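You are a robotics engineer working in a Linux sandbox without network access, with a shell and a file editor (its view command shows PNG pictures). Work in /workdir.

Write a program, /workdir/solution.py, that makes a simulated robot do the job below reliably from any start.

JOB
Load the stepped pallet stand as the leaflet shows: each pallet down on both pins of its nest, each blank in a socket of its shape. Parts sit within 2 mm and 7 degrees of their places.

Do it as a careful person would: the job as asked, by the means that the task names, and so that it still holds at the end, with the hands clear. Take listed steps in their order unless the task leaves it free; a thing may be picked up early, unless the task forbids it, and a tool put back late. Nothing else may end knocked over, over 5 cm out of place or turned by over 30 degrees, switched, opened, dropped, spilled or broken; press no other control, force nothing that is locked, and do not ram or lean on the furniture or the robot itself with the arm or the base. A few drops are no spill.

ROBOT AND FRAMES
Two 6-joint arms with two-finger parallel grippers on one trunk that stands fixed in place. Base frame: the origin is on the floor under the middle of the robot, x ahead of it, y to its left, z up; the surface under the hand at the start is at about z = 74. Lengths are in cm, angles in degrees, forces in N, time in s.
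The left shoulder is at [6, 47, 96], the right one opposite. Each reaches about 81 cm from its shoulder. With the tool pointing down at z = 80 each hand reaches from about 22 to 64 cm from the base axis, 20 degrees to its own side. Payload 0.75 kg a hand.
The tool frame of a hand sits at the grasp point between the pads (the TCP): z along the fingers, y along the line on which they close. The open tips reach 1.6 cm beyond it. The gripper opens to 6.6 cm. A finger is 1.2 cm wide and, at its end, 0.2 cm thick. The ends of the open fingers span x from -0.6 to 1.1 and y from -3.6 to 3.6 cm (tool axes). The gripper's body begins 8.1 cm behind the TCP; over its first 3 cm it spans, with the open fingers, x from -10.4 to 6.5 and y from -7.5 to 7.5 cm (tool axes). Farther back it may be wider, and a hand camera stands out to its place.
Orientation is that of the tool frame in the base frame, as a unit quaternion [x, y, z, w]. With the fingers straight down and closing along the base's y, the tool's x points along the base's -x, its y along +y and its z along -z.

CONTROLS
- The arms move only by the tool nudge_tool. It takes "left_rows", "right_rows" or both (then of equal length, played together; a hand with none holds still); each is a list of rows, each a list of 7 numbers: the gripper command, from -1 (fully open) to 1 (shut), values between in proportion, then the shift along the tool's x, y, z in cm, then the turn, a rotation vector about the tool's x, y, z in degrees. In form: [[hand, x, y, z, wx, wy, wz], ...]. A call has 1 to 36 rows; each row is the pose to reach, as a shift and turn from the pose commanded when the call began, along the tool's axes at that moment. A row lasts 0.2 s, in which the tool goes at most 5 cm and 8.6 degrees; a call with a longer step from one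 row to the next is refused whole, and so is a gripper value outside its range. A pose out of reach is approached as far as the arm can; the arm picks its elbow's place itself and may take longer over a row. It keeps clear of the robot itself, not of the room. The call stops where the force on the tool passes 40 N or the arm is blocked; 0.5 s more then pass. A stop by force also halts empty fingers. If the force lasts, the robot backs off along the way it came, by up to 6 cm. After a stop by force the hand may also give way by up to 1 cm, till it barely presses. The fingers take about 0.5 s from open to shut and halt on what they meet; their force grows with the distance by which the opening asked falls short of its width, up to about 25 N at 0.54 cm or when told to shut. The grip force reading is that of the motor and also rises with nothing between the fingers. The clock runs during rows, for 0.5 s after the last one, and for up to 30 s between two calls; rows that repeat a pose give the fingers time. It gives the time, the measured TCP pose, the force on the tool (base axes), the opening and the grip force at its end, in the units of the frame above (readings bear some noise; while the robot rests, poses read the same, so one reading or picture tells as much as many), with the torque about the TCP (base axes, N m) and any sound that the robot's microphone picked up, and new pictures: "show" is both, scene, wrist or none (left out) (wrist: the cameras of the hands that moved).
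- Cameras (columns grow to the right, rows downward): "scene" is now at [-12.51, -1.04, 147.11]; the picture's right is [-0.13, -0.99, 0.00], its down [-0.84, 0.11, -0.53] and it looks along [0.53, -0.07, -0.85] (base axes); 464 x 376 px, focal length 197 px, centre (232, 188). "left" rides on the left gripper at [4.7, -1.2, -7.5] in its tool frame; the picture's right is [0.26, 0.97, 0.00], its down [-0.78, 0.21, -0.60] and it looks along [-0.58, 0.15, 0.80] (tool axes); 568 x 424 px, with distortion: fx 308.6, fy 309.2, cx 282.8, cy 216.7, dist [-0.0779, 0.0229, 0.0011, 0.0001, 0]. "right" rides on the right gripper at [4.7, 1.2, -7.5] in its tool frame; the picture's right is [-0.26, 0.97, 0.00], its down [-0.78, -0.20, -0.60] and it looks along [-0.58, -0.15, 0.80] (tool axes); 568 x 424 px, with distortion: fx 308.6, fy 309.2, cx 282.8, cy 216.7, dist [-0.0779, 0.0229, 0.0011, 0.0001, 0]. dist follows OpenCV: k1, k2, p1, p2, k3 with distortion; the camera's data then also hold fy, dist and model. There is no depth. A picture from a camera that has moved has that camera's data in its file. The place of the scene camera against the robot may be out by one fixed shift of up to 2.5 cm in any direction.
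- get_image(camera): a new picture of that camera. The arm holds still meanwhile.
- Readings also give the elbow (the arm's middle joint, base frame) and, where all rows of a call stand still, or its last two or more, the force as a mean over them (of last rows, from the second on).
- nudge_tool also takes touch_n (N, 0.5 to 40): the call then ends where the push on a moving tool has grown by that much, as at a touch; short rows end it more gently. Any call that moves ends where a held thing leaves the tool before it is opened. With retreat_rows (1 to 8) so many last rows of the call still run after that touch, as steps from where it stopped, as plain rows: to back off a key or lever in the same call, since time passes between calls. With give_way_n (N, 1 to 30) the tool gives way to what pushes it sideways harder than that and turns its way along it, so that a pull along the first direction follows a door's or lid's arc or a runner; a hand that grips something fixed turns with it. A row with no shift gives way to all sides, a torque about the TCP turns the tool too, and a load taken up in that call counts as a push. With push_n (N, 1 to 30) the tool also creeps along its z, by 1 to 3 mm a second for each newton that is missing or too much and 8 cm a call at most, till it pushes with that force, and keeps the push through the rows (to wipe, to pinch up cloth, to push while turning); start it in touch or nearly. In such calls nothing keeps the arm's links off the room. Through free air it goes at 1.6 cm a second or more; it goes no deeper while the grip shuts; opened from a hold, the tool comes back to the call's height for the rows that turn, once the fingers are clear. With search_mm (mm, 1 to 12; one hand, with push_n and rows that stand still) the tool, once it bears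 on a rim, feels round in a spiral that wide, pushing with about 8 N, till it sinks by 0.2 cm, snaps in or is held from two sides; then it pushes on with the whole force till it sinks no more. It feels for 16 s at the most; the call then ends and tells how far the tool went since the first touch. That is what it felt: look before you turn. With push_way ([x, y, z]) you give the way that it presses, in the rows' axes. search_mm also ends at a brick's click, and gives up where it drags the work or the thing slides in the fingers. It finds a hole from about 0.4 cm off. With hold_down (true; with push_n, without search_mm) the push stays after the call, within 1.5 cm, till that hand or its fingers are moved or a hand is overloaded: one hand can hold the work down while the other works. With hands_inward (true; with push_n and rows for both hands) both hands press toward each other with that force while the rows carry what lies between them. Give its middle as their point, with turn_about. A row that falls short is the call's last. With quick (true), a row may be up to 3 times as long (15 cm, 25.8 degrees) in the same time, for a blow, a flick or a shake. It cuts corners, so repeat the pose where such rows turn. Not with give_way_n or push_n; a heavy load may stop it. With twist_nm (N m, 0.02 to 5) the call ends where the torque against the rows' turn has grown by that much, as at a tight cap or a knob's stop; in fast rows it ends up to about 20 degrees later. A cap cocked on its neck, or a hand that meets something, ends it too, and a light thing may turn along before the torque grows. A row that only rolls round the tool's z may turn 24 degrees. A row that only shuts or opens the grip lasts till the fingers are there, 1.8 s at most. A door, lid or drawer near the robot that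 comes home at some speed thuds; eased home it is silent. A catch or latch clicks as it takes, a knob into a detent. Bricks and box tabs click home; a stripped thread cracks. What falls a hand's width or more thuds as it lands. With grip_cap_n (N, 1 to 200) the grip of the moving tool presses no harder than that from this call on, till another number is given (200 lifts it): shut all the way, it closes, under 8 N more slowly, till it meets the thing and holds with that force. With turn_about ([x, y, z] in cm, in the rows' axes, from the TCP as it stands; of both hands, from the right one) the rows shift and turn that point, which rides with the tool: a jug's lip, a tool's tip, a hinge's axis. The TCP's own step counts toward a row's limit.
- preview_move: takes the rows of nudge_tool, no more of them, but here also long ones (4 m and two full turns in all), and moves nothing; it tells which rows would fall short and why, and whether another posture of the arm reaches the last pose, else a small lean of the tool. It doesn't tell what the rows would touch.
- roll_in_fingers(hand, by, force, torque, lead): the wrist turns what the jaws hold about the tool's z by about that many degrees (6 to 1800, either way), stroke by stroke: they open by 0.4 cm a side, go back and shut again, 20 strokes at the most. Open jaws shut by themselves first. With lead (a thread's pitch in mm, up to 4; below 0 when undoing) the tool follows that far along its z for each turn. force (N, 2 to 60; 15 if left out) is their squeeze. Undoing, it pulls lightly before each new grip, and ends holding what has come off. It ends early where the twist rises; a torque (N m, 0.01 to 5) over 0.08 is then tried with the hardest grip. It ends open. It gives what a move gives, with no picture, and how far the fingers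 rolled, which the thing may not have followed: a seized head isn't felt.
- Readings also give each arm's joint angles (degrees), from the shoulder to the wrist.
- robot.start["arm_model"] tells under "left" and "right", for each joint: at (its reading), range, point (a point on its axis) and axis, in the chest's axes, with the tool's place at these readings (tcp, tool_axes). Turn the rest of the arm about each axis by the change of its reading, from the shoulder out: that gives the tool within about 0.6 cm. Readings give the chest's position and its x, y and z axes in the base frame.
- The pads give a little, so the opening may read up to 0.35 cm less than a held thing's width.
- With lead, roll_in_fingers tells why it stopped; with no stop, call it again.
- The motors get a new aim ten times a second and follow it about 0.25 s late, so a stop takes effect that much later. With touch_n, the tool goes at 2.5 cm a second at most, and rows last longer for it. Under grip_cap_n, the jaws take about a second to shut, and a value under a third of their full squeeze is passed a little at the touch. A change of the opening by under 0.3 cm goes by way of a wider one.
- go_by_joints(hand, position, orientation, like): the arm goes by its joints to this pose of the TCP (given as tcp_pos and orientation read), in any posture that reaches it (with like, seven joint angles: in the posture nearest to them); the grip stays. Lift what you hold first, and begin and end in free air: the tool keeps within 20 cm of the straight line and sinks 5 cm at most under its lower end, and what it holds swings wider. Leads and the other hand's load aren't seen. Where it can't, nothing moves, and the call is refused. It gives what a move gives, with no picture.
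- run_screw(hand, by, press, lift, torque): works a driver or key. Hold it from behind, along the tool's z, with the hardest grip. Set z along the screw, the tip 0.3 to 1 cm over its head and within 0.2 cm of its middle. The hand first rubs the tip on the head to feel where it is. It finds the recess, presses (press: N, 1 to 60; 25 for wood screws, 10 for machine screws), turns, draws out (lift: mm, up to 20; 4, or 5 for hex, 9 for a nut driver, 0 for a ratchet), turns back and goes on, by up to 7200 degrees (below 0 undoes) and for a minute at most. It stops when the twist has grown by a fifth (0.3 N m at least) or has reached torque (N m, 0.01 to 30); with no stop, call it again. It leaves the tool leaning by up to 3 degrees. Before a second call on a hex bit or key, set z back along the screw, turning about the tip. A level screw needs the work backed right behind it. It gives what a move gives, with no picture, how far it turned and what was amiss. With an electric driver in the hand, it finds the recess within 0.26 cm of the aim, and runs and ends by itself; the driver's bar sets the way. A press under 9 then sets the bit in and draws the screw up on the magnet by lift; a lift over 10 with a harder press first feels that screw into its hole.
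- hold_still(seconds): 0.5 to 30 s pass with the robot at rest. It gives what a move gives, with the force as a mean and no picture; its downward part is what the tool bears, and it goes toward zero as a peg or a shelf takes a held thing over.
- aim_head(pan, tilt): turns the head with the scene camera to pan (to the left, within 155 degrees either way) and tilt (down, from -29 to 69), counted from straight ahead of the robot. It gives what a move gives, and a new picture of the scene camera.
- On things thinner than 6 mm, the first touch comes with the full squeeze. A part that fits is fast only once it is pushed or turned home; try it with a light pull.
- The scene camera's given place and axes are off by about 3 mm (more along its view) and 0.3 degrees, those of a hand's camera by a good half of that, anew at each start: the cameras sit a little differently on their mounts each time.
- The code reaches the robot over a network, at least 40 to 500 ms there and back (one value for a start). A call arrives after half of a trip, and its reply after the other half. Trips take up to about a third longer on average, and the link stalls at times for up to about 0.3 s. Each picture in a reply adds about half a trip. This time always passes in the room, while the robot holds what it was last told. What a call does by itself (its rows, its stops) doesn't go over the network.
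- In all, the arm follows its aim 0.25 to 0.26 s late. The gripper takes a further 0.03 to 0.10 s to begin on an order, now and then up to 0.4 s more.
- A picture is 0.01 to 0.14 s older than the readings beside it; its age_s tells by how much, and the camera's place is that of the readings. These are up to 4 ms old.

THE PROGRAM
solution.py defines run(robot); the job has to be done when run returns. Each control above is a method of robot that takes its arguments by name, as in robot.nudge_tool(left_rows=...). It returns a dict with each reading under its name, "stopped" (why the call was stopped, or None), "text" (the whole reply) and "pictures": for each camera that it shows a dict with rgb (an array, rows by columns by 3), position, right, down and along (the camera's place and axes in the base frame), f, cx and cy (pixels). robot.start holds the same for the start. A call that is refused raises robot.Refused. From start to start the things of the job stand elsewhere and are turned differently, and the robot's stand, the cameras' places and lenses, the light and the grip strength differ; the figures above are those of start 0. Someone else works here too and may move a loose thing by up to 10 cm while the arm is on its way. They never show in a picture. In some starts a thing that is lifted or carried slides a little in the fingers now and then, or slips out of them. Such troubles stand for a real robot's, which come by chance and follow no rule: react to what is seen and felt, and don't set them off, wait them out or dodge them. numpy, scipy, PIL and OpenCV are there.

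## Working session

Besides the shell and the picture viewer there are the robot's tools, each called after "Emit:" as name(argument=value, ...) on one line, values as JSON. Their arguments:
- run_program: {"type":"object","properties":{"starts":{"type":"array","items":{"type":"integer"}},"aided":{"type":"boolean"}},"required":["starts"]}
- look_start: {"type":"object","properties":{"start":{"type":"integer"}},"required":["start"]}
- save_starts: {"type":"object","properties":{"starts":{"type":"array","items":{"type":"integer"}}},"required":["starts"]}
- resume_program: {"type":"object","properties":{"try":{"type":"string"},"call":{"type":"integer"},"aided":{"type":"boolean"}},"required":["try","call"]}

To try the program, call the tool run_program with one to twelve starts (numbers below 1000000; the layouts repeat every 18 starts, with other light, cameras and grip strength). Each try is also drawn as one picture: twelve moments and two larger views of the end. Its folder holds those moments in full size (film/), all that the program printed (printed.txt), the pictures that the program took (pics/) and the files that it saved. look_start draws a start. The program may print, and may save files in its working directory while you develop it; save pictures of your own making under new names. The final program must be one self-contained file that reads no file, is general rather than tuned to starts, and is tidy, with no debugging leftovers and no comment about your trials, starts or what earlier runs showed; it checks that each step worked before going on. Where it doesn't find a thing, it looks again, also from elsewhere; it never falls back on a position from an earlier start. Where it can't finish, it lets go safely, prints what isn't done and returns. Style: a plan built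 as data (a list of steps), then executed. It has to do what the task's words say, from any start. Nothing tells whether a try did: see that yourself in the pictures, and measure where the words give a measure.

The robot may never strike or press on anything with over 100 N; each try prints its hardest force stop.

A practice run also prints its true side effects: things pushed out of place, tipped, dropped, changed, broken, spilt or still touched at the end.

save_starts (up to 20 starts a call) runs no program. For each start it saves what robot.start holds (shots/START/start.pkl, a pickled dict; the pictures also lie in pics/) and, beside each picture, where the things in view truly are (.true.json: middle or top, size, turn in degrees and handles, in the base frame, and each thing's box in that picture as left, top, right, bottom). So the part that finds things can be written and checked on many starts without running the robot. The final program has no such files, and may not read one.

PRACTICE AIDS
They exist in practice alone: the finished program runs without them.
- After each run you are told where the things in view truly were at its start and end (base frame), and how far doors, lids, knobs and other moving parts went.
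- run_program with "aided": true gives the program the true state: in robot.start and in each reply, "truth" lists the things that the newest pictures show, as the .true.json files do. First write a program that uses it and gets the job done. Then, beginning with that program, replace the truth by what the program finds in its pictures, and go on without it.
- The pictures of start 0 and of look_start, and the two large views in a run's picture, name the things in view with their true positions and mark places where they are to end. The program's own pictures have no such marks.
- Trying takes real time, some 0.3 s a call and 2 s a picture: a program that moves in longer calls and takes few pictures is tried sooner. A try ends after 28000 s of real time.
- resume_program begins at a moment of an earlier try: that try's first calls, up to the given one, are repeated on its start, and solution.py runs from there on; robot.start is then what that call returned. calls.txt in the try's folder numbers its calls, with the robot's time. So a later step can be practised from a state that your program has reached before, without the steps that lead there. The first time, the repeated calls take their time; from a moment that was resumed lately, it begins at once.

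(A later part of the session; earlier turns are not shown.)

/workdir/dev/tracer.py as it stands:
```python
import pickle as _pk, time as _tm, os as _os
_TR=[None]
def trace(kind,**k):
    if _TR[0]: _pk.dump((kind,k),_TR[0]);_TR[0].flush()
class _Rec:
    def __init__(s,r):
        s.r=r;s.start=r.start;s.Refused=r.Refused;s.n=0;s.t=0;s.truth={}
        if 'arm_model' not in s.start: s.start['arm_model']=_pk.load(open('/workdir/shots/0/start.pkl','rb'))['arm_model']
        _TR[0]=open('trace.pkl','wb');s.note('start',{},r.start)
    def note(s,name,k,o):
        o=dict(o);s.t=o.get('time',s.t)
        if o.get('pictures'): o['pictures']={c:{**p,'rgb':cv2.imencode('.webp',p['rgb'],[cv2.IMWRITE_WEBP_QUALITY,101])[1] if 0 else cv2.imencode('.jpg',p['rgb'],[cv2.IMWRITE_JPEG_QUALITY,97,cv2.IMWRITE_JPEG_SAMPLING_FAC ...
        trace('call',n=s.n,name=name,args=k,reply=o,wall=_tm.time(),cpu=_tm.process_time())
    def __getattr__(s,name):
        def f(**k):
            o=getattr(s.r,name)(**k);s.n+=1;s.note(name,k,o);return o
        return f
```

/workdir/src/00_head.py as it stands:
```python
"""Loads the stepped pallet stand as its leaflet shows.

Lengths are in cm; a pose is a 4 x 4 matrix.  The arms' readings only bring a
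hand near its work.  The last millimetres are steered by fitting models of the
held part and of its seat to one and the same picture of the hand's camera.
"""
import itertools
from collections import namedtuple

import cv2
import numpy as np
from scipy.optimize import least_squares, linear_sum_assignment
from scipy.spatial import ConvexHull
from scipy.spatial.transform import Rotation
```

```bash
cd /workdir && ls -la . src dev runs && cat build.sh && wc -l src/*.py dev/*.py
```

```text
.:
total 104
drwxr-xr-x  9 agent agent  4096 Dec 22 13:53 .
drwxr-xr-x 22 root  root   4096 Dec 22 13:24 ..
drwxr-xr-x  2 agent agent  4096 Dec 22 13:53 __pycache__
-rwxr-xr-x  1 agent agent   219 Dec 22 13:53 build.sh
drwxr-xr-x  2 agent agent  4096 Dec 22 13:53 dev
drwxr-xr-x  2 agent agent  4096 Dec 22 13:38 pics
drwxr-xr-x  8 agent agent  4096 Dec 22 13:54 runs
drwxr-xr-x 20 agent agent  4096 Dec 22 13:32 shots
-rw-r--r--  1 agent agent 45723 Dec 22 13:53 solution.py
drwxr-xr-x  2 agent agent  4096 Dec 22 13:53 src
drwxr-xr-x  3 agent agent  4096 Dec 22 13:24 start0
-rw-r--r--  1 agent agent   658 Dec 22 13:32 t1.py
-rw-r--r--  1 agent agent   945 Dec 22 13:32 t2.py
-rw-r--r--  1 agent agent   340 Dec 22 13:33 t3.py

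dev:
total 120
drwxr-xr-x 2 agent agent  4096 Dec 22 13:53 .
drwxr-xr-x 9 agent agent  4096 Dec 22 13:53 ..
-rw-r--r-- 1 agent agent   692 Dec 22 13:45 an2.py
-rw-r--r-- 1 agent agent 37108 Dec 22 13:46 an3.pkl
-rw-r--r-- 1 agent agent  1478 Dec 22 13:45 an3.py
-rw-r--r-- 1 agent agent  1796 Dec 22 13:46 an4.py
-rw-r--r-- 1 agent agent  1000 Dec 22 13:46 an5.py
-rw-r--r-- 1 agent agent  4091 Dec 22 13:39 ba0.py
-rw-r--r-- 1 agent agent  1094 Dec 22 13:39 cam0.pkl
-rw-r--r-- 1 agent agent  2314 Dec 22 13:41 exp2.py
-rw-r--r-- 1 agent agent   885 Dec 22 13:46 exp3.py
-rw-r--r-- 1 agent agent  3763 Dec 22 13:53 exp4.py
-rw-r--r-- 1 agent agent  1021 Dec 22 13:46 expbase.py
-rw-r--r-- 1 agent agent  1065 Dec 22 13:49 fit_bl.py
-rw-r--r-- 1 agent agent  2474 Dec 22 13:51 fit_fing.py
-rw-r--r-- 1 agent agent  2120 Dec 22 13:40 fit_pal.py
-rw-r--r-- 1 agent agent  1683 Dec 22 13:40 fit_stand.py
-rw-r--r-- 1 agent agent  2445 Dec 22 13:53 lib.py
-rw-r--r-- 1 agent agent   715 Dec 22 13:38 mont.py
-rw-r--r-- 1 agent agent  1079 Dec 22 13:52 t.py
-rw-r--r-- 1 agent agent  1024 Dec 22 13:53 tracer.py

runs:
total 32
drwxr-xr-x 8 agent agent 4096 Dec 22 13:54 .
drwxr-xr-x 9 agent agent 4096 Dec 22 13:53 ..
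drwxr-xr-x 3 agent agent 4096 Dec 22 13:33 002_start9
drwxr-xr-x 4 agent agent 4096 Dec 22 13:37 003_start0
drwxr-xr-x 4 agent agent 4096 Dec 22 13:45 004_start0
drwxr-xr-x 4 agent agent 4096 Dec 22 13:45 004_start18
drwxr-xr-x 4 agent agent 4096 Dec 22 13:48 005_start0
drwxr-xr-x 4 agent agent 4096 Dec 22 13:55 006_start3

src:
total 68
drwxr-xr-x 2 agent agent  4096 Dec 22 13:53 .
drwxr-xr-x 9 agent agent  4096 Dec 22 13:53 ..
-rw-r--r-- 1 agent agent   523 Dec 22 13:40 00_head.py
-rw-r--r-- 1 agent agent  5642 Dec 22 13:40 10_geometry.py
-rw-r--r-- 1 agent agent  4790 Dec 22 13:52 20_models.py
-rw-r--r-- 1 agent agent  6277 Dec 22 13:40 30_vision.py
-rw-r--r-- 1 agent agent  5274 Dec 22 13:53 35_find.py
-rw-r--r-- 1 agent agent 12335 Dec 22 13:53 40_arm.py
-rw-r--r-- 1 agent agent  6081 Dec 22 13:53 45_room.py
#!/bin/sh
# usage: build.sh [extra files]  -> development build
cd /workdir; (cat src/00_head.py dev/tracer.py; for f in src/[1-9]*.py "$@"; do echo; echo; cat $f; done) > solution.py; python3 -m py_compile solution.py
   14 src/00_head.py
  158 src/10_geometry.py
  116 src/20_models.py
  110 src/30_vision.py
  100 src/35_find.py
  252 src/40_arm.py
  118 src/45_room.py
   10 dev/an2.py
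   20 dev/an3.py
   27 dev/an4.py
    9 dev/an5.py
   63 dev/ba0.py
   34 dev/exp2.py
   11 dev/exp3.py
   58 dev/exp4.py
   17 dev/expbase.py
   16 dev/fit_bl.py
   40 dev/fit_fing.py
   38 dev/fit_pal.py
   28 dev/fit_stand.py
   46 dev/lib.py
   13 dev/mont.py
   17 dev/t.py
   17 dev/tracer.py
 1332 total
```

```bash
cd /workdir && cat src/00_head.py src/10_geometry.py src/20_models.py
```

```text
"""Loads the stepped pallet stand as its leaflet shows.

Lengths are in cm; a pose is a 4 x 4 matrix.  The arms' readings only bring a
hand near its work.  The last millimetres are steered by fitting models of the
held part and of its seat to one and the same picture of the hand's camera.
"""
import itertools
from collections import namedtuple

import cv2
import numpy as np
from scipy.optimize import least_squares, linear_sum_assignment
from scipy.spatial import ConvexHull
from scipy.spatial.transform import Rotation
# ------------------------------------------------------------------ geometry

X, Y, Z = np.eye(3)


def norm(v):
    return np.sqrt(np.sum(np.square(v), axis=-1))


def unit(v):
    return v / np.maximum(norm(v), 1e-9)[..., None]


def wrap(angle, period=360.0):
    return (angle + period / 2) % period - period / 2


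def pose(at=(0, 0, 0), turn=(0, 0, 0)):
    """A pose from a place and a rotation vector in degrees."""
    frame = np.eye(4)
    frame[:3, :3] = cv2.Rodrigues(np.radians(np.asarray(turn, float)))[0]
    frame[:3, 3] = at
    return frame


def turn_of(frame):
    return Rotation.from_matrix(frame[:3, :3]).as_rotvec(degrees=True)


def inverse(frame):
    back = np.eye(4)
    back[:3, :3] = frame[:3, :3].T
    back[:3, 3] = -frame[:3, 3] @ frame[:3, :3]
    return back


def carry(frame, points):
    return np.asarray(points) @ frame[:3, :3].T + frame[:3, 3]


def moved(frame, shift=(0, 0, 0), turn=(0, 0, 0)):
    """The frame shifted, and turned about its own origin, in the outer axes."""
    out = pose(turn=turn) @ frame
    out[:3, 3] = frame[:3, 3] + shift
    return out


def gap(start, end):
    """The shift and the turn with which moved() takes start to end."""
    return end[:3, 3] - start[:3, 3], turn_of(end[:3, :3] @ start[:3, :3].T)


def yaw_of(frame):
    return np.degrees(np.arctan2(frame[1, 0], frame[0, 0]))


def tilt_of(frame):
    return np.degrees(np.arccos(np.clip(frame[2, 2], -1, 1)))


def rectangle(x0, x1, y0, y1):
    return np.array([[x0, y0], [x1, y0], [x1, y1], [x0, y1]], float)


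def oblong(half_x, half_y):
    return rectangle(-half_x, half_x, -half_y, half_y)


def polygon(radius, corners, first=0.0):
    angles = np.radians(first + np.arange(corners) * 360 / corners)
    return radius * np.c_[np.cos(angles), np.sin(angles)]


def at_height(outline, z):
    return np.c_[outline, np.full(len(outline), float(z))]


class Shape:
    """A rigid thing: convex solids, and points along the edges that a camera sees."""

    def __init__(self, spacing=0.2):
        self.spacing = spacing
        self.points, self.ways = np.zeros((0, 3)), np.zeros((0, 3))
        self.planes, self.firsts, self.corners = np.zeros((0, 4)), [], []
        self.barrels = []

    def solid(self, corners):
        faces = np.unique(ConvexHull(corners).equations.round(6), axis=0)
        self.firsts.append(len(self.planes))
        self.planes = np.vstack([self.planes, faces])
        self.corners.append(np.asarray(corners, float))
        return self

    def slab(self, outline, low, high):
        return self.solid(np.vstack([at_height(outline, low), at_height(outline, high)]))

    def _edge(self, points, ways):
        self.points = np.vstack([self.points, points])
        self.ways = np.vstack([self.ways, np.broadcast_to(ways, points.shape)])

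    def line(self, a, b):
        count = max(1, int(norm(b - a) / self.spacing + 0.3137))
        self._edge(a + np.outer((np.arange(count) + 0.5) / count, b - a), unit(b - a))

    def loop(self, outline, z):
        ring = at_height(outline, z)
        for a, b in zip(ring, np.roll(ring, 1, axis=0)):
            self.line(a, b)

    def uprights(self, outline, low, high):
        for a, b in zip(at_height(outline, low), at_height(outline, high)):
            self.line(a, b)

    def wall(self, outline, low, high):
        self.loop(outline, low)
        self.loop(outline, high)
        self.uprights(outline, low, high)

    def circle(self, centre, radius, count):
        spokes = at_height(polygon(1, count), 0)
        self._edge(np.asarray(centre) + radius * spokes, np.cross(Z, spokes))

    def barrel(self, centre, radius, low, high):
        """An upright cylinder, whose two outline edges depend on the viewpoint."""
        self.barrels.append((np.asarray(centre, float), radius, low, high))

    def edges(self, eye):
        points, ways = [self.points], [self.ways]
        for centre, radius, low, high in self.barrels:
            to_eye = eye[:2] - centre
            if norm(to_eye) < 1.5 * radius:
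                continue
            count = max(3, int((high - low) / self.spacing + 0.3137))
            heights = low + (np.arange(count) + 0.5) / count * (high - low)
            for side in (-1, 1):
                angle = np.arctan2(to_eye[1], to_eye[0]) + side * np.arccos(radius / norm(to_eye))
                foot = np.r_[centre + radius * np.array([np.cos(angle), np.sin(angle)]), 0]
                points.append(foot + np.outer(heights, Z))
                ways.append(np.tile(Z, (count, 1)))
        return np.vstack(points), np.vstack(ways)

    def hides(self, points, eye, grown=-0.02):
        """Which of the points have one of the solids between them and the eye."""
        if not len(points):
            return np.zeros(0, bool)
        planes = self.planes.astype(np.float32)
        here = planes[:, :3] @ points.T.astype(np.float32) + planes[:, 3:] - np.float32(grown)
        there = (planes[:, :3] @ eye + planes[:, 3] - grown).astype(np.float32)[:, None]
        closing = here - there
        crossing = here / np.where(np.abs(closing) < 1e-6, np.float32(1e-6), closing)
        enter = np.maximum.reduceat(np.where(closing > -1e-6, crossing, 0), self.firsts)
        leave = np.minimum.reduceat(np.where(closing > -1e-6, 1, crossing), self.firsts)
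        return (np.maximum(enter, 0) < np.minimum(leave, 1)).any(axis=0)

    def distance(self, points):
        """About how far each point lies outside the solids; below zero inside."""
        heights = self.planes[:, :3] @ points.T + self.planes[:, 3:]
        return np.maximum.reduceat(heights, self.firsts).min(axis=0)
# ------------------------------------------------------------------ the things of the job

ROW_PITCH, ROW_RISE, COLUMN_PITCH, LOWEST_STEP = 8.2, 3.0, 10.0, 1.8
NEST_HEIGHT, PIN_OFFSET, PIN_HEIGHT = 1.8, 2.7, 1.4
PLATE, PALLET_HEIGHT, BLANK_HEIGHT = 1.2, 2.4, 3.4
NESTS = [(row, column) for row in range(3) for column in range(3)]


def nest_pose(row, column):
    """The top of a nest in the stand's frame: x up the steps, z up from the bench."""
    return pose(((row - 1) * ROW_PITCH, (1 - column) * COLUMN_PITCH,
                 LOWEST_STEP + row * ROW_RISE + NEST_HEIGHT))


SCREWS = np.array([((row - 1) * ROW_PITCH, y, LOWEST_STEP + row * ROW_RISE + 0.03)
                   for row in range(3) for y in (14.1, 5, -5, -14.1)])


def stand_shape():
    shape = Shape(0.3)
    for screw in SCREWS:
        shape.circle(screw, 0.43, 20)
    for row in range(3):
        x, z = (row - 1) * ROW_PITCH, LOWEST_STEP + row * ROW_RISE
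        tread = rectangle(x - 4.28, x + (3.78 if row == 2 else 4.4), -15.19, 15.19)
        shape.slab(tread, 0, z).loop(tread, z)
    for nest in NESTS:
        *middle, top = nest_pose(*nest)[:3, 3]
        foot, floor = top - NEST_HEIGHT, top - 1.22
        block, groove = oblong(3.48, 2.09) + middle, oblong(0.81, 2.09) + middle
        shape.slab(block, foot, floor).loop(block, foot)
        shape.uprights(block, foot, top)
        shape.loop(groove, floor)
        shape.uprights(groove, floor, top)
        for end in (-1, 1):
            pad = rectangle(end * 0.81, end * 3.48, -2.09, 2.09) + middle
            pin = np.add(middle, (end * PIN_OFFSET, 0))
            shape.slab(pad, foot, top - 0.02).loop(pad, top - 0.02)
            shape.slab(polygon(0.39, 6) + pin, top, top + 1.1).barrel(pin, 0.39, top, top + 0.9)
            shape.circle((*pin, top), 0.39, 12)
            shape.circle((*pin, top + PIN_HEIGHT), 0.23, 8)
    return shape


def pallet_shape(outer, inner):
    """A plate with two holes and a socket; x runs through the holes."""
    shape = Shape(0.15)
    plate, top = PLATE - 0.04, PALLET_HEIGHT - 0.05
    shape.slab(oblong(3.59, 2.29), 0.02, plate).wall(oblong(3.59, 2.29), 0.02, plate)
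    for end in (-1, 1):
        shape.circle((end * PIN_OFFSET, 0, plate), 0.425, 24)
    for k in range(len(outer)):
        shape.slab(np.array([outer[k - 1], outer[k], inner[k], inner[k - 1]]), plate - 0.1, top)
    if len(outer) > 6:
        for radius, z in itertools.product((norm(outer[0]), norm(inner[0] + inner[1]) / 2), (plate, top)):
            shape.circle((0, 0, z), radius, 60)
        shape.barrel((0, 0), norm(outer[0]), plate, top)
    else:
        shape.wall(outer, plate, top)
        shape.wall(inner, plate, top)
    return shape


STAND = stand_shape()
PALLETS = {"red": pallet_shape(polygon(1.83, 16), polygon(1.3, 16)),
           "green": pallet_shape(polygon(1.94, 6), polygon(1.32, 6)),
           "blue": pallet_shape(oblong(1.79, 2.07), oblong(1.16, 1.55))}

# The leaflet's board leans back on the bench: x runs to its right, y up its face.
BOARD_WIDTH, BOARD_HEIGHT, BOARD_LEAN = 42.5, 30.2, 29.0
PLAN_MIDDLE, PLAN_PITCH = np.array([34.8, 4.7]), np.array([2.95, 2.42])


def board_shape():
    shape = Shape(0.5)
    face = rectangle(0, BOARD_WIDTH, 0, BOARD_HEIGHT)
    shape.slab(face, -0.4, 0).loop(face, 0)
    for row, column in NESTS:
        shape.loop(oblong(0.66, 1.05) + plan_spot(row, column)[:2], 0)
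    return shape


def plan_spot(row, column):
    """Where the leaflet's view from above draws a nest."""
    return np.r_[PLAN_MIDDLE + PLAN_PITCH * (column - 1, row - 1), 0]


BOARD = board_shape()

# A finger's corners: along the tool's x, outward from its gripping face, along the tool's z.
TIP = np.array([0.35, 0, 1.58])
BLADE = np.array([[0.86, 0, 1.6], [-0.12, 0, 1.6], [0.82, 0.25, 1.6], [-0.12, 0.25, 1.6],
                  [-2.94, 0.77, -6], [-2.94, 3.7, -6], [2.1, 3.25, -5], [2.1, 0.66, -4.4]])
KNUCKLE = np.array([(x, y, z) for y in (0.66, 3.9) for x, z in (
    (-2.94, -6), (-2.94, -8.1), (1.5, -8.1), (2.55, -5.6), (2.76, -5.0), (2.65, -4.6), (1.9, -4.0))])


def on_finger(points, side, opening):
    return (np.asarray(points) + opening / 2 * Y) * (1, side, 1)


def fingers_shape(opening):
    shape = Shape(0.1)
    for side in (-1, 1):
        shape.solid(on_finger(BLADE, side, opening)).solid(on_finger(KNUCKLE, side, opening))
    return shape


def finger_outlines(opening):
    """Only the fingers' edges that stand out against the room."""
    shape = Shape(0.1).slab(oblong(1, 1), -21, -20)
    for side in (-1, 1):
        for ends in (((0.7, 0, 1.58), (0.04, 0, 1.58)), ((-0.228, 0.014, 1.3), (-2.194, 0.565, -4)),
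                     ((0.87, 0.372, 1.3), (1.515, 1.866, -2))):
            shape.line(*on_finger(ends, side, opening))
    return shape
```

```bash
cd /workdir && cat src/30_vision.py src/35_find.py
```

```text
# ------------------------------------------------------------------ pictures

Fit = namedtuple("Fit", "pose share count spread")


class View:
    """One picture with its lens."""

    def __init__(self, picture):
        self.rgb = np.ascontiguousarray(picture["rgb"], dtype=np.uint8)
        self.size = np.array(self.rgb.shape[1::-1])
        self.focal = np.array([picture["f"], picture.get("fy", picture["f"])])
        self.centre = np.array([picture["cx"], picture["cy"]])
        self.bend = np.asarray(picture.get("dist", np.zeros(5)), float)
        axes = np.array([picture["right"], picture["down"], picture["along"]]).T
        self.read = pose(picture["position"], turn_of(axes))
        self.free = np.ones(self.rgb.shape[:2], bool)
        tone = cv2.GaussianBlur(16 * np.sqrt(self.rgb.astype(np.float32) + 8), (0, 0), 0.7)
        self.slopes = [cv2.Scharr(tone, -1, *order, scale=1 / 32) for order in ((1, 0), (0, 1))]

    def pixels(self, points):
        """Where points, given in the camera's frame, lie in the picture."""
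        flat = np.clip(points[..., :2] / np.maximum(points[..., 2:], 0.05), -3, 3)
        x, y = flat[..., 0], flat[..., 1]
        k1, k2, p1, p2, k3 = self.bend
        r2 = np.minimum(x * x + y * y, 3.0)
        radial = 1 + r2 * (k1 + r2 * (k2 + r2 * k3))
        bent = np.stack([x * radial + 2 * p1 * x * y + p2 * (r2 + 2 * x * x),
                         y * radial + 2 * p2 * x * y + p1 * (r2 + 2 * y * y)], axis=-1)
        return bent * self.focal + self.centre

    def rays(self, pixels):
        pixels = np.asarray(pixels, float).reshape(-1, 2)
        rays = at_height((pixels - self.centre) / self.focal, 1)
        for _ in range(8):
            rays[:, :2] += (pixels - self.pixels(rays)) / self.focal
        return unit(rays)

    def shows(self, pixels, border=3):
        inside = ((pixels >= border) & (pixels <= self.size - 1 - border)).all(axis=-1)
        spot = np.clip(np.rint(pixels), 0, self.size - 1).astype(int)
        return inside & self.free[spot[..., 1], spot[..., 0]]

    def outline(self, shape, frame, others=()):
        """The visible edge points of a shape, with their pixels and normals."""
        eye = inverse(frame)[:3, 3]
        points, ways = shape.edges(eye)
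        seen = carry(frame, points)
        keep = np.flatnonzero((seen[:, 2] > 2) & self.shows(self.pixels(seen)))
        for other, place in others:
            back = inverse(place)
            keep = keep[~other.hides(carry(back, seen[keep]), back[:3, 3], 0.08)]
        keep = keep[~shape.hides(points[keep], eye)]
        pixels = self.pixels(seen[keep])
        along = self.pixels(seen[keep] + 0.01 * ways[keep] @ frame[:3, :3].T) - pixels
        long_enough = norm(along) * seen[keep, 2] > 0.002 * self.focal[0]
        normals = unit(along)[:, ::-1] * [-1, 1]
        self.kept = keep[long_enough]  # DEV
        return points[keep][long_enough], pixels[long_enough], normals[long_enough]

    def contrast(self, pixels, normals):
        """The strength of the picture's edges across the normals, and along them."""
        grid = pixels.astype(np.float32)
        right, down = (cv2.remap(slope, grid, None, cv2.INTER_CUBIC) for slope in self.slopes)
        nx, ny = normals[..., :1], normals[..., 1:]
        return norm(right * nx + down * ny), norm(right * ny - down * nx)

    def crossings(self, pixels, normals, reach):
        """Offsets and weights of the clearest edges met along each normal."""
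        steps = np.arange(-reach - 1, reach + 1.1, 0.5 if reach < 5 else 1.0)
        probes = pixels[:, None] + steps[None, :, None] * normals[:, None]
        across, along = self.contrast(probes, normals[:, None].astype(np.float32))
        before, here, after = across[:, :-2], across[:, 1:-1], across[:, 2:]
        peak = (here > before) & (here >= after) & (here > 2 * along[:, 1:-1])
        peak &= self.shows(probes[:, 1:-1], 1)
        weight = np.where(peak & (here > 1.2), here ** 2 / (here ** 2 + 3.5 ** 2), 0)
        fine = 0.5 * (after - before) / np.maximum(2 * here - before - after, 1e-6)
        offset = steps[1:-1] + np.clip(fine, -1, 1) * (steps[1] - steps[0])
        best = np.argsort(-weight, axis=1)[:, :5]
        return np.take_along_axis(offset, best, 1), np.take_along_axis(weight, best, 1)

    def fit(self, shape, guess, slack, reaches=(8, 4, 2), others=(), anchor=None):
        """Moves a shape from a guessed pose in the camera's frame onto the picture's edges.

        slack says how far it may stray from anchor, along and about its own axes.
        """
        frame, anchor = guess, guess if anchor is None else anchor
        stiffness = np.diag(1 / np.square(np.asarray(slack, float)))
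        for reach in reaches:
            points, pixels, normals = self.outline(shape, frame, others)
            if len(points) < 12:
                return Fit(guess, 0.0, 0, np.linalg.inv(stiffness))
            offsets, weights = self.crossings(pixels, normals, reach)
            motions = np.concatenate([np.broadcast_to(np.eye(3), (len(points), 3, 3)),
                                      np.radians(np.cross(np.eye(3), points[:, None]))], axis=1)
            nudged = self.pixels(carry(frame, points[:, None] + 1e-3 * motions))
            slope = 1e3 * np.einsum("nkc,nc->nk", nudged - pixels[:, None], normals)
            for blur in reach * np.array([0.6, 0.6, 0.45, 0.45, 0.3, 0.3]):
                went = np.sum((self.pixels(carry(frame, points)) - pixels) * normals, axis=1)
                misses = offsets - went[:, None]
                belief = weights * np.exp(-0.5 * (misses / blur) ** 2)
                belief *= weights / (belief.sum(axis=1, keepdims=True) + 0.15)
                trust = 1 / (3 * blur ** 2)
                knowledge = trust * slope.T @ (slope * belief.sum(axis=1)[:, None]) + stiffness
                home = inverse(frame) @ anchor
                pull = trust * slope.T @ (belief * misses).sum(axis=1)
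                step = np.linalg.solve(knowledge, pull + stiffness @ np.r_[home[:3, 3], turn_of(home)])
                frame = frame @ pose(step[:3], step[3:])
        found = (weights * np.exp(-0.5 * (misses / 0.9) ** 2)).max(axis=1)
        return Fit(frame, found.mean(), len(found), np.linalg.inv(knowledge))
# ------------------------------------------------------------------ finding the stand and the leaflet

def blobs(mask, smallest):
    """The pixels of each patch of a mask."""
    count, labels, stats, _ = cv2.connectedComponentsWithStats(mask.astype(np.uint8))
    for k in range(1, count):
        left, top, width, height, area = stats[k]
        if area >= smallest:
            yield np.argwhere(labels[top:top + height, left:left + width] == k)[:, ::-1] + (left, top)


def on_level(view, camera, pixels, z):
    """Where the rays through some pixels meet a level plane."""
    rays = view.rays(pixels) @ camera[:3, :3].T
    return camera[:3, 3] + rays * ((z - camera[2, 3]) / np.minimum(rays[:, 2:], -0.02))


def disc(radius):
    return cv2.getStructuringElement(cv2.MORPH_ELLIPSE, (2 * int(radius) + 1,) * 2)


def screw_heads(view):
    grey = cv2.GaussianBlur(view.rgb.mean(axis=2, dtype=np.float32), (0, 0), 0.8)
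    around = cv2.morphologyEx(grey, cv2.MORPH_CLOSE, np.ones((25, 25)))
    heads = []
    for patch in blobs((grey < 0.6 * around) & view.free, 5):
        short, long = np.linalg.eigvalsh(np.cov(patch.T) + np.eye(2) / 12)
        if long < 7 * short and len(patch) > 9.5 * np.sqrt(short * long):
            heads.append(patch.mean(axis=0))
    return np.reshape(heads, (-1, 2))


def find_stand(view, camera, bench):
    """The stand's pose in the camera's frame, from the pattern of its screw heads."""
    heads = screw_heads(view)
    if len(heads) < 5:
        return None
    guesses = {}
    for first, second in ((k, k + 1) for k in range(12) if k % 4 < 3):
        spots = on_level(view, camera, heads, bench + SCREWS[first, 2])
        links = spots[:, None] - spots[None]
        length = SCREWS[first, 1] - SCREWS[second, 1]
        for a, b in np.argwhere((abs(norm(links) - length) < 1.2) & (links[..., 1] > 0.5 * length)):
            yaw = np.degrees(np.arctan2(-links[a, b, 0], links[a, b, 1]))
            frame = (inverse(camera) @ pose((spots[a] + spots[b]) / 2, yaw * Z)
                     @ pose(-(SCREWS[first] + SCREWS[second]) / 2))
            misses = norm(view.pixels(carry(frame, SCREWS))[:, None] - heads)
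            pairs = tuple((k, misses[k].argmin()) for k in range(12) if misses[k].min() < 9)
            if len(pairs) >= 5:
                guesses[pairs] = frame
    fits = []
    for pairs in sorted(guesses, key=len, reverse=True)[:5]:
        screws, matches = np.array(pairs).T

        def misfit(step, frame=guesses[pairs], screws=screws, matches=matches):
            drawn = view.pixels(carry(frame @ pose(step[:3], step[3:]), SCREWS[screws]))
            return np.r_[(drawn - heads[matches]).ravel(), 0.2 * step]

        step = least_squares(misfit, np.zeros(6), loss="soft_l1").x
        fits.append(view.fit(STAND, guesses[pairs] @ pose(step[:3], step[3:]), [2] * 3 + [5] * 3, (5, 3, 2)))
    fits = [fit for fit in fits if fit.share > 0.5 and fit.count > 1100]
    return max(fits, key=lambda fit: (fit.share - 0.4) * fit.count, default=None)


def colour_masks(view):
    """Which pixels have the pallets' colours and that of brass."""
    hue, saturation, value = cv2.split(cv2.cvtColor(
        cv2.GaussianBlur(view.rgb.astype(np.float32), (0, 0), 0.8), cv2.COLOR_RGB2HSV))
    vivid = view.free & (saturation * value > 18)
    return {name: vivid & (abs(wrap(hue - middle)) < width) & (saturation > least)
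            for name, middle, width, least in (("red", 355, 22, 0.3), ("green", 135, 20, 0.38),
                                               ("blue", 224, 16, 0.5), ("brass", 52, 26, 0.3))}


def read_leaflet(view, camera, bench):
    """The board's pose, and the pallet colour that its view from above gives each nest."""
    marks = []
    for colour, mask in list(colour_masks(view).items())[:3]:
        joined = cv2.morphologyEx(mask.astype(np.uint8), cv2.MORPH_CLOSE, disc(2))
        marks += [(colour, patch.mean(axis=0)) for patch in blobs(joined, 25) if len(patch) < 1500]
    if len(marks) < 9:
        return None
    pixels = np.array([pixel for _, pixel in marks])
    leaning = pose(turn=-90 * Z) @ pose(turn=(90 - BOARD_LEAN) * X)
    middle = carry(leaning, plan_spot(1, 1))
    spots = on_level(view, camera, pixels, bench + middle[2])
    links = spots[:, None] - spots[None]
    drawn = np.array([plan_spot(*nest) for nest in NESTS])
    readings = []
    for left, right in np.argwhere((abs(norm(links) - 2 * PLAN_PITCH[0]) < 0.7) & (links[..., 1] > 3)):
        yaw = np.degrees(np.arctan2(-links[left, right, 0], links[left, right, 1]))
        frame = inverse(camera) @ pose((spots[left] + spots[right]) / 2, yaw * Z) @ pose(-middle) @ leaning
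        misses = norm(view.pixels(carry(frame, drawn))[:, None] - pixels)
        colours = [marks[k][0] for k in misses.argmin(axis=1)]
        if misses.min(axis=1).max() < 0.2 * norm(pixels[left] - pixels[right]) and all(
                colours.count(colour) == 3 for colour in PALLETS):
            fit = view.fit(BOARD, frame, [2] * 3 + [2, 4, 4], (20, 10, 5, 2))
            readings.append((fit.share, camera @ fit.pose, dict(zip(NESTS, colours))))
    share, board, colours = max(readings, key=lambda reading: reading[0], default=(0, None, None))
    return (board, colours) if share > 0.55 else None
```

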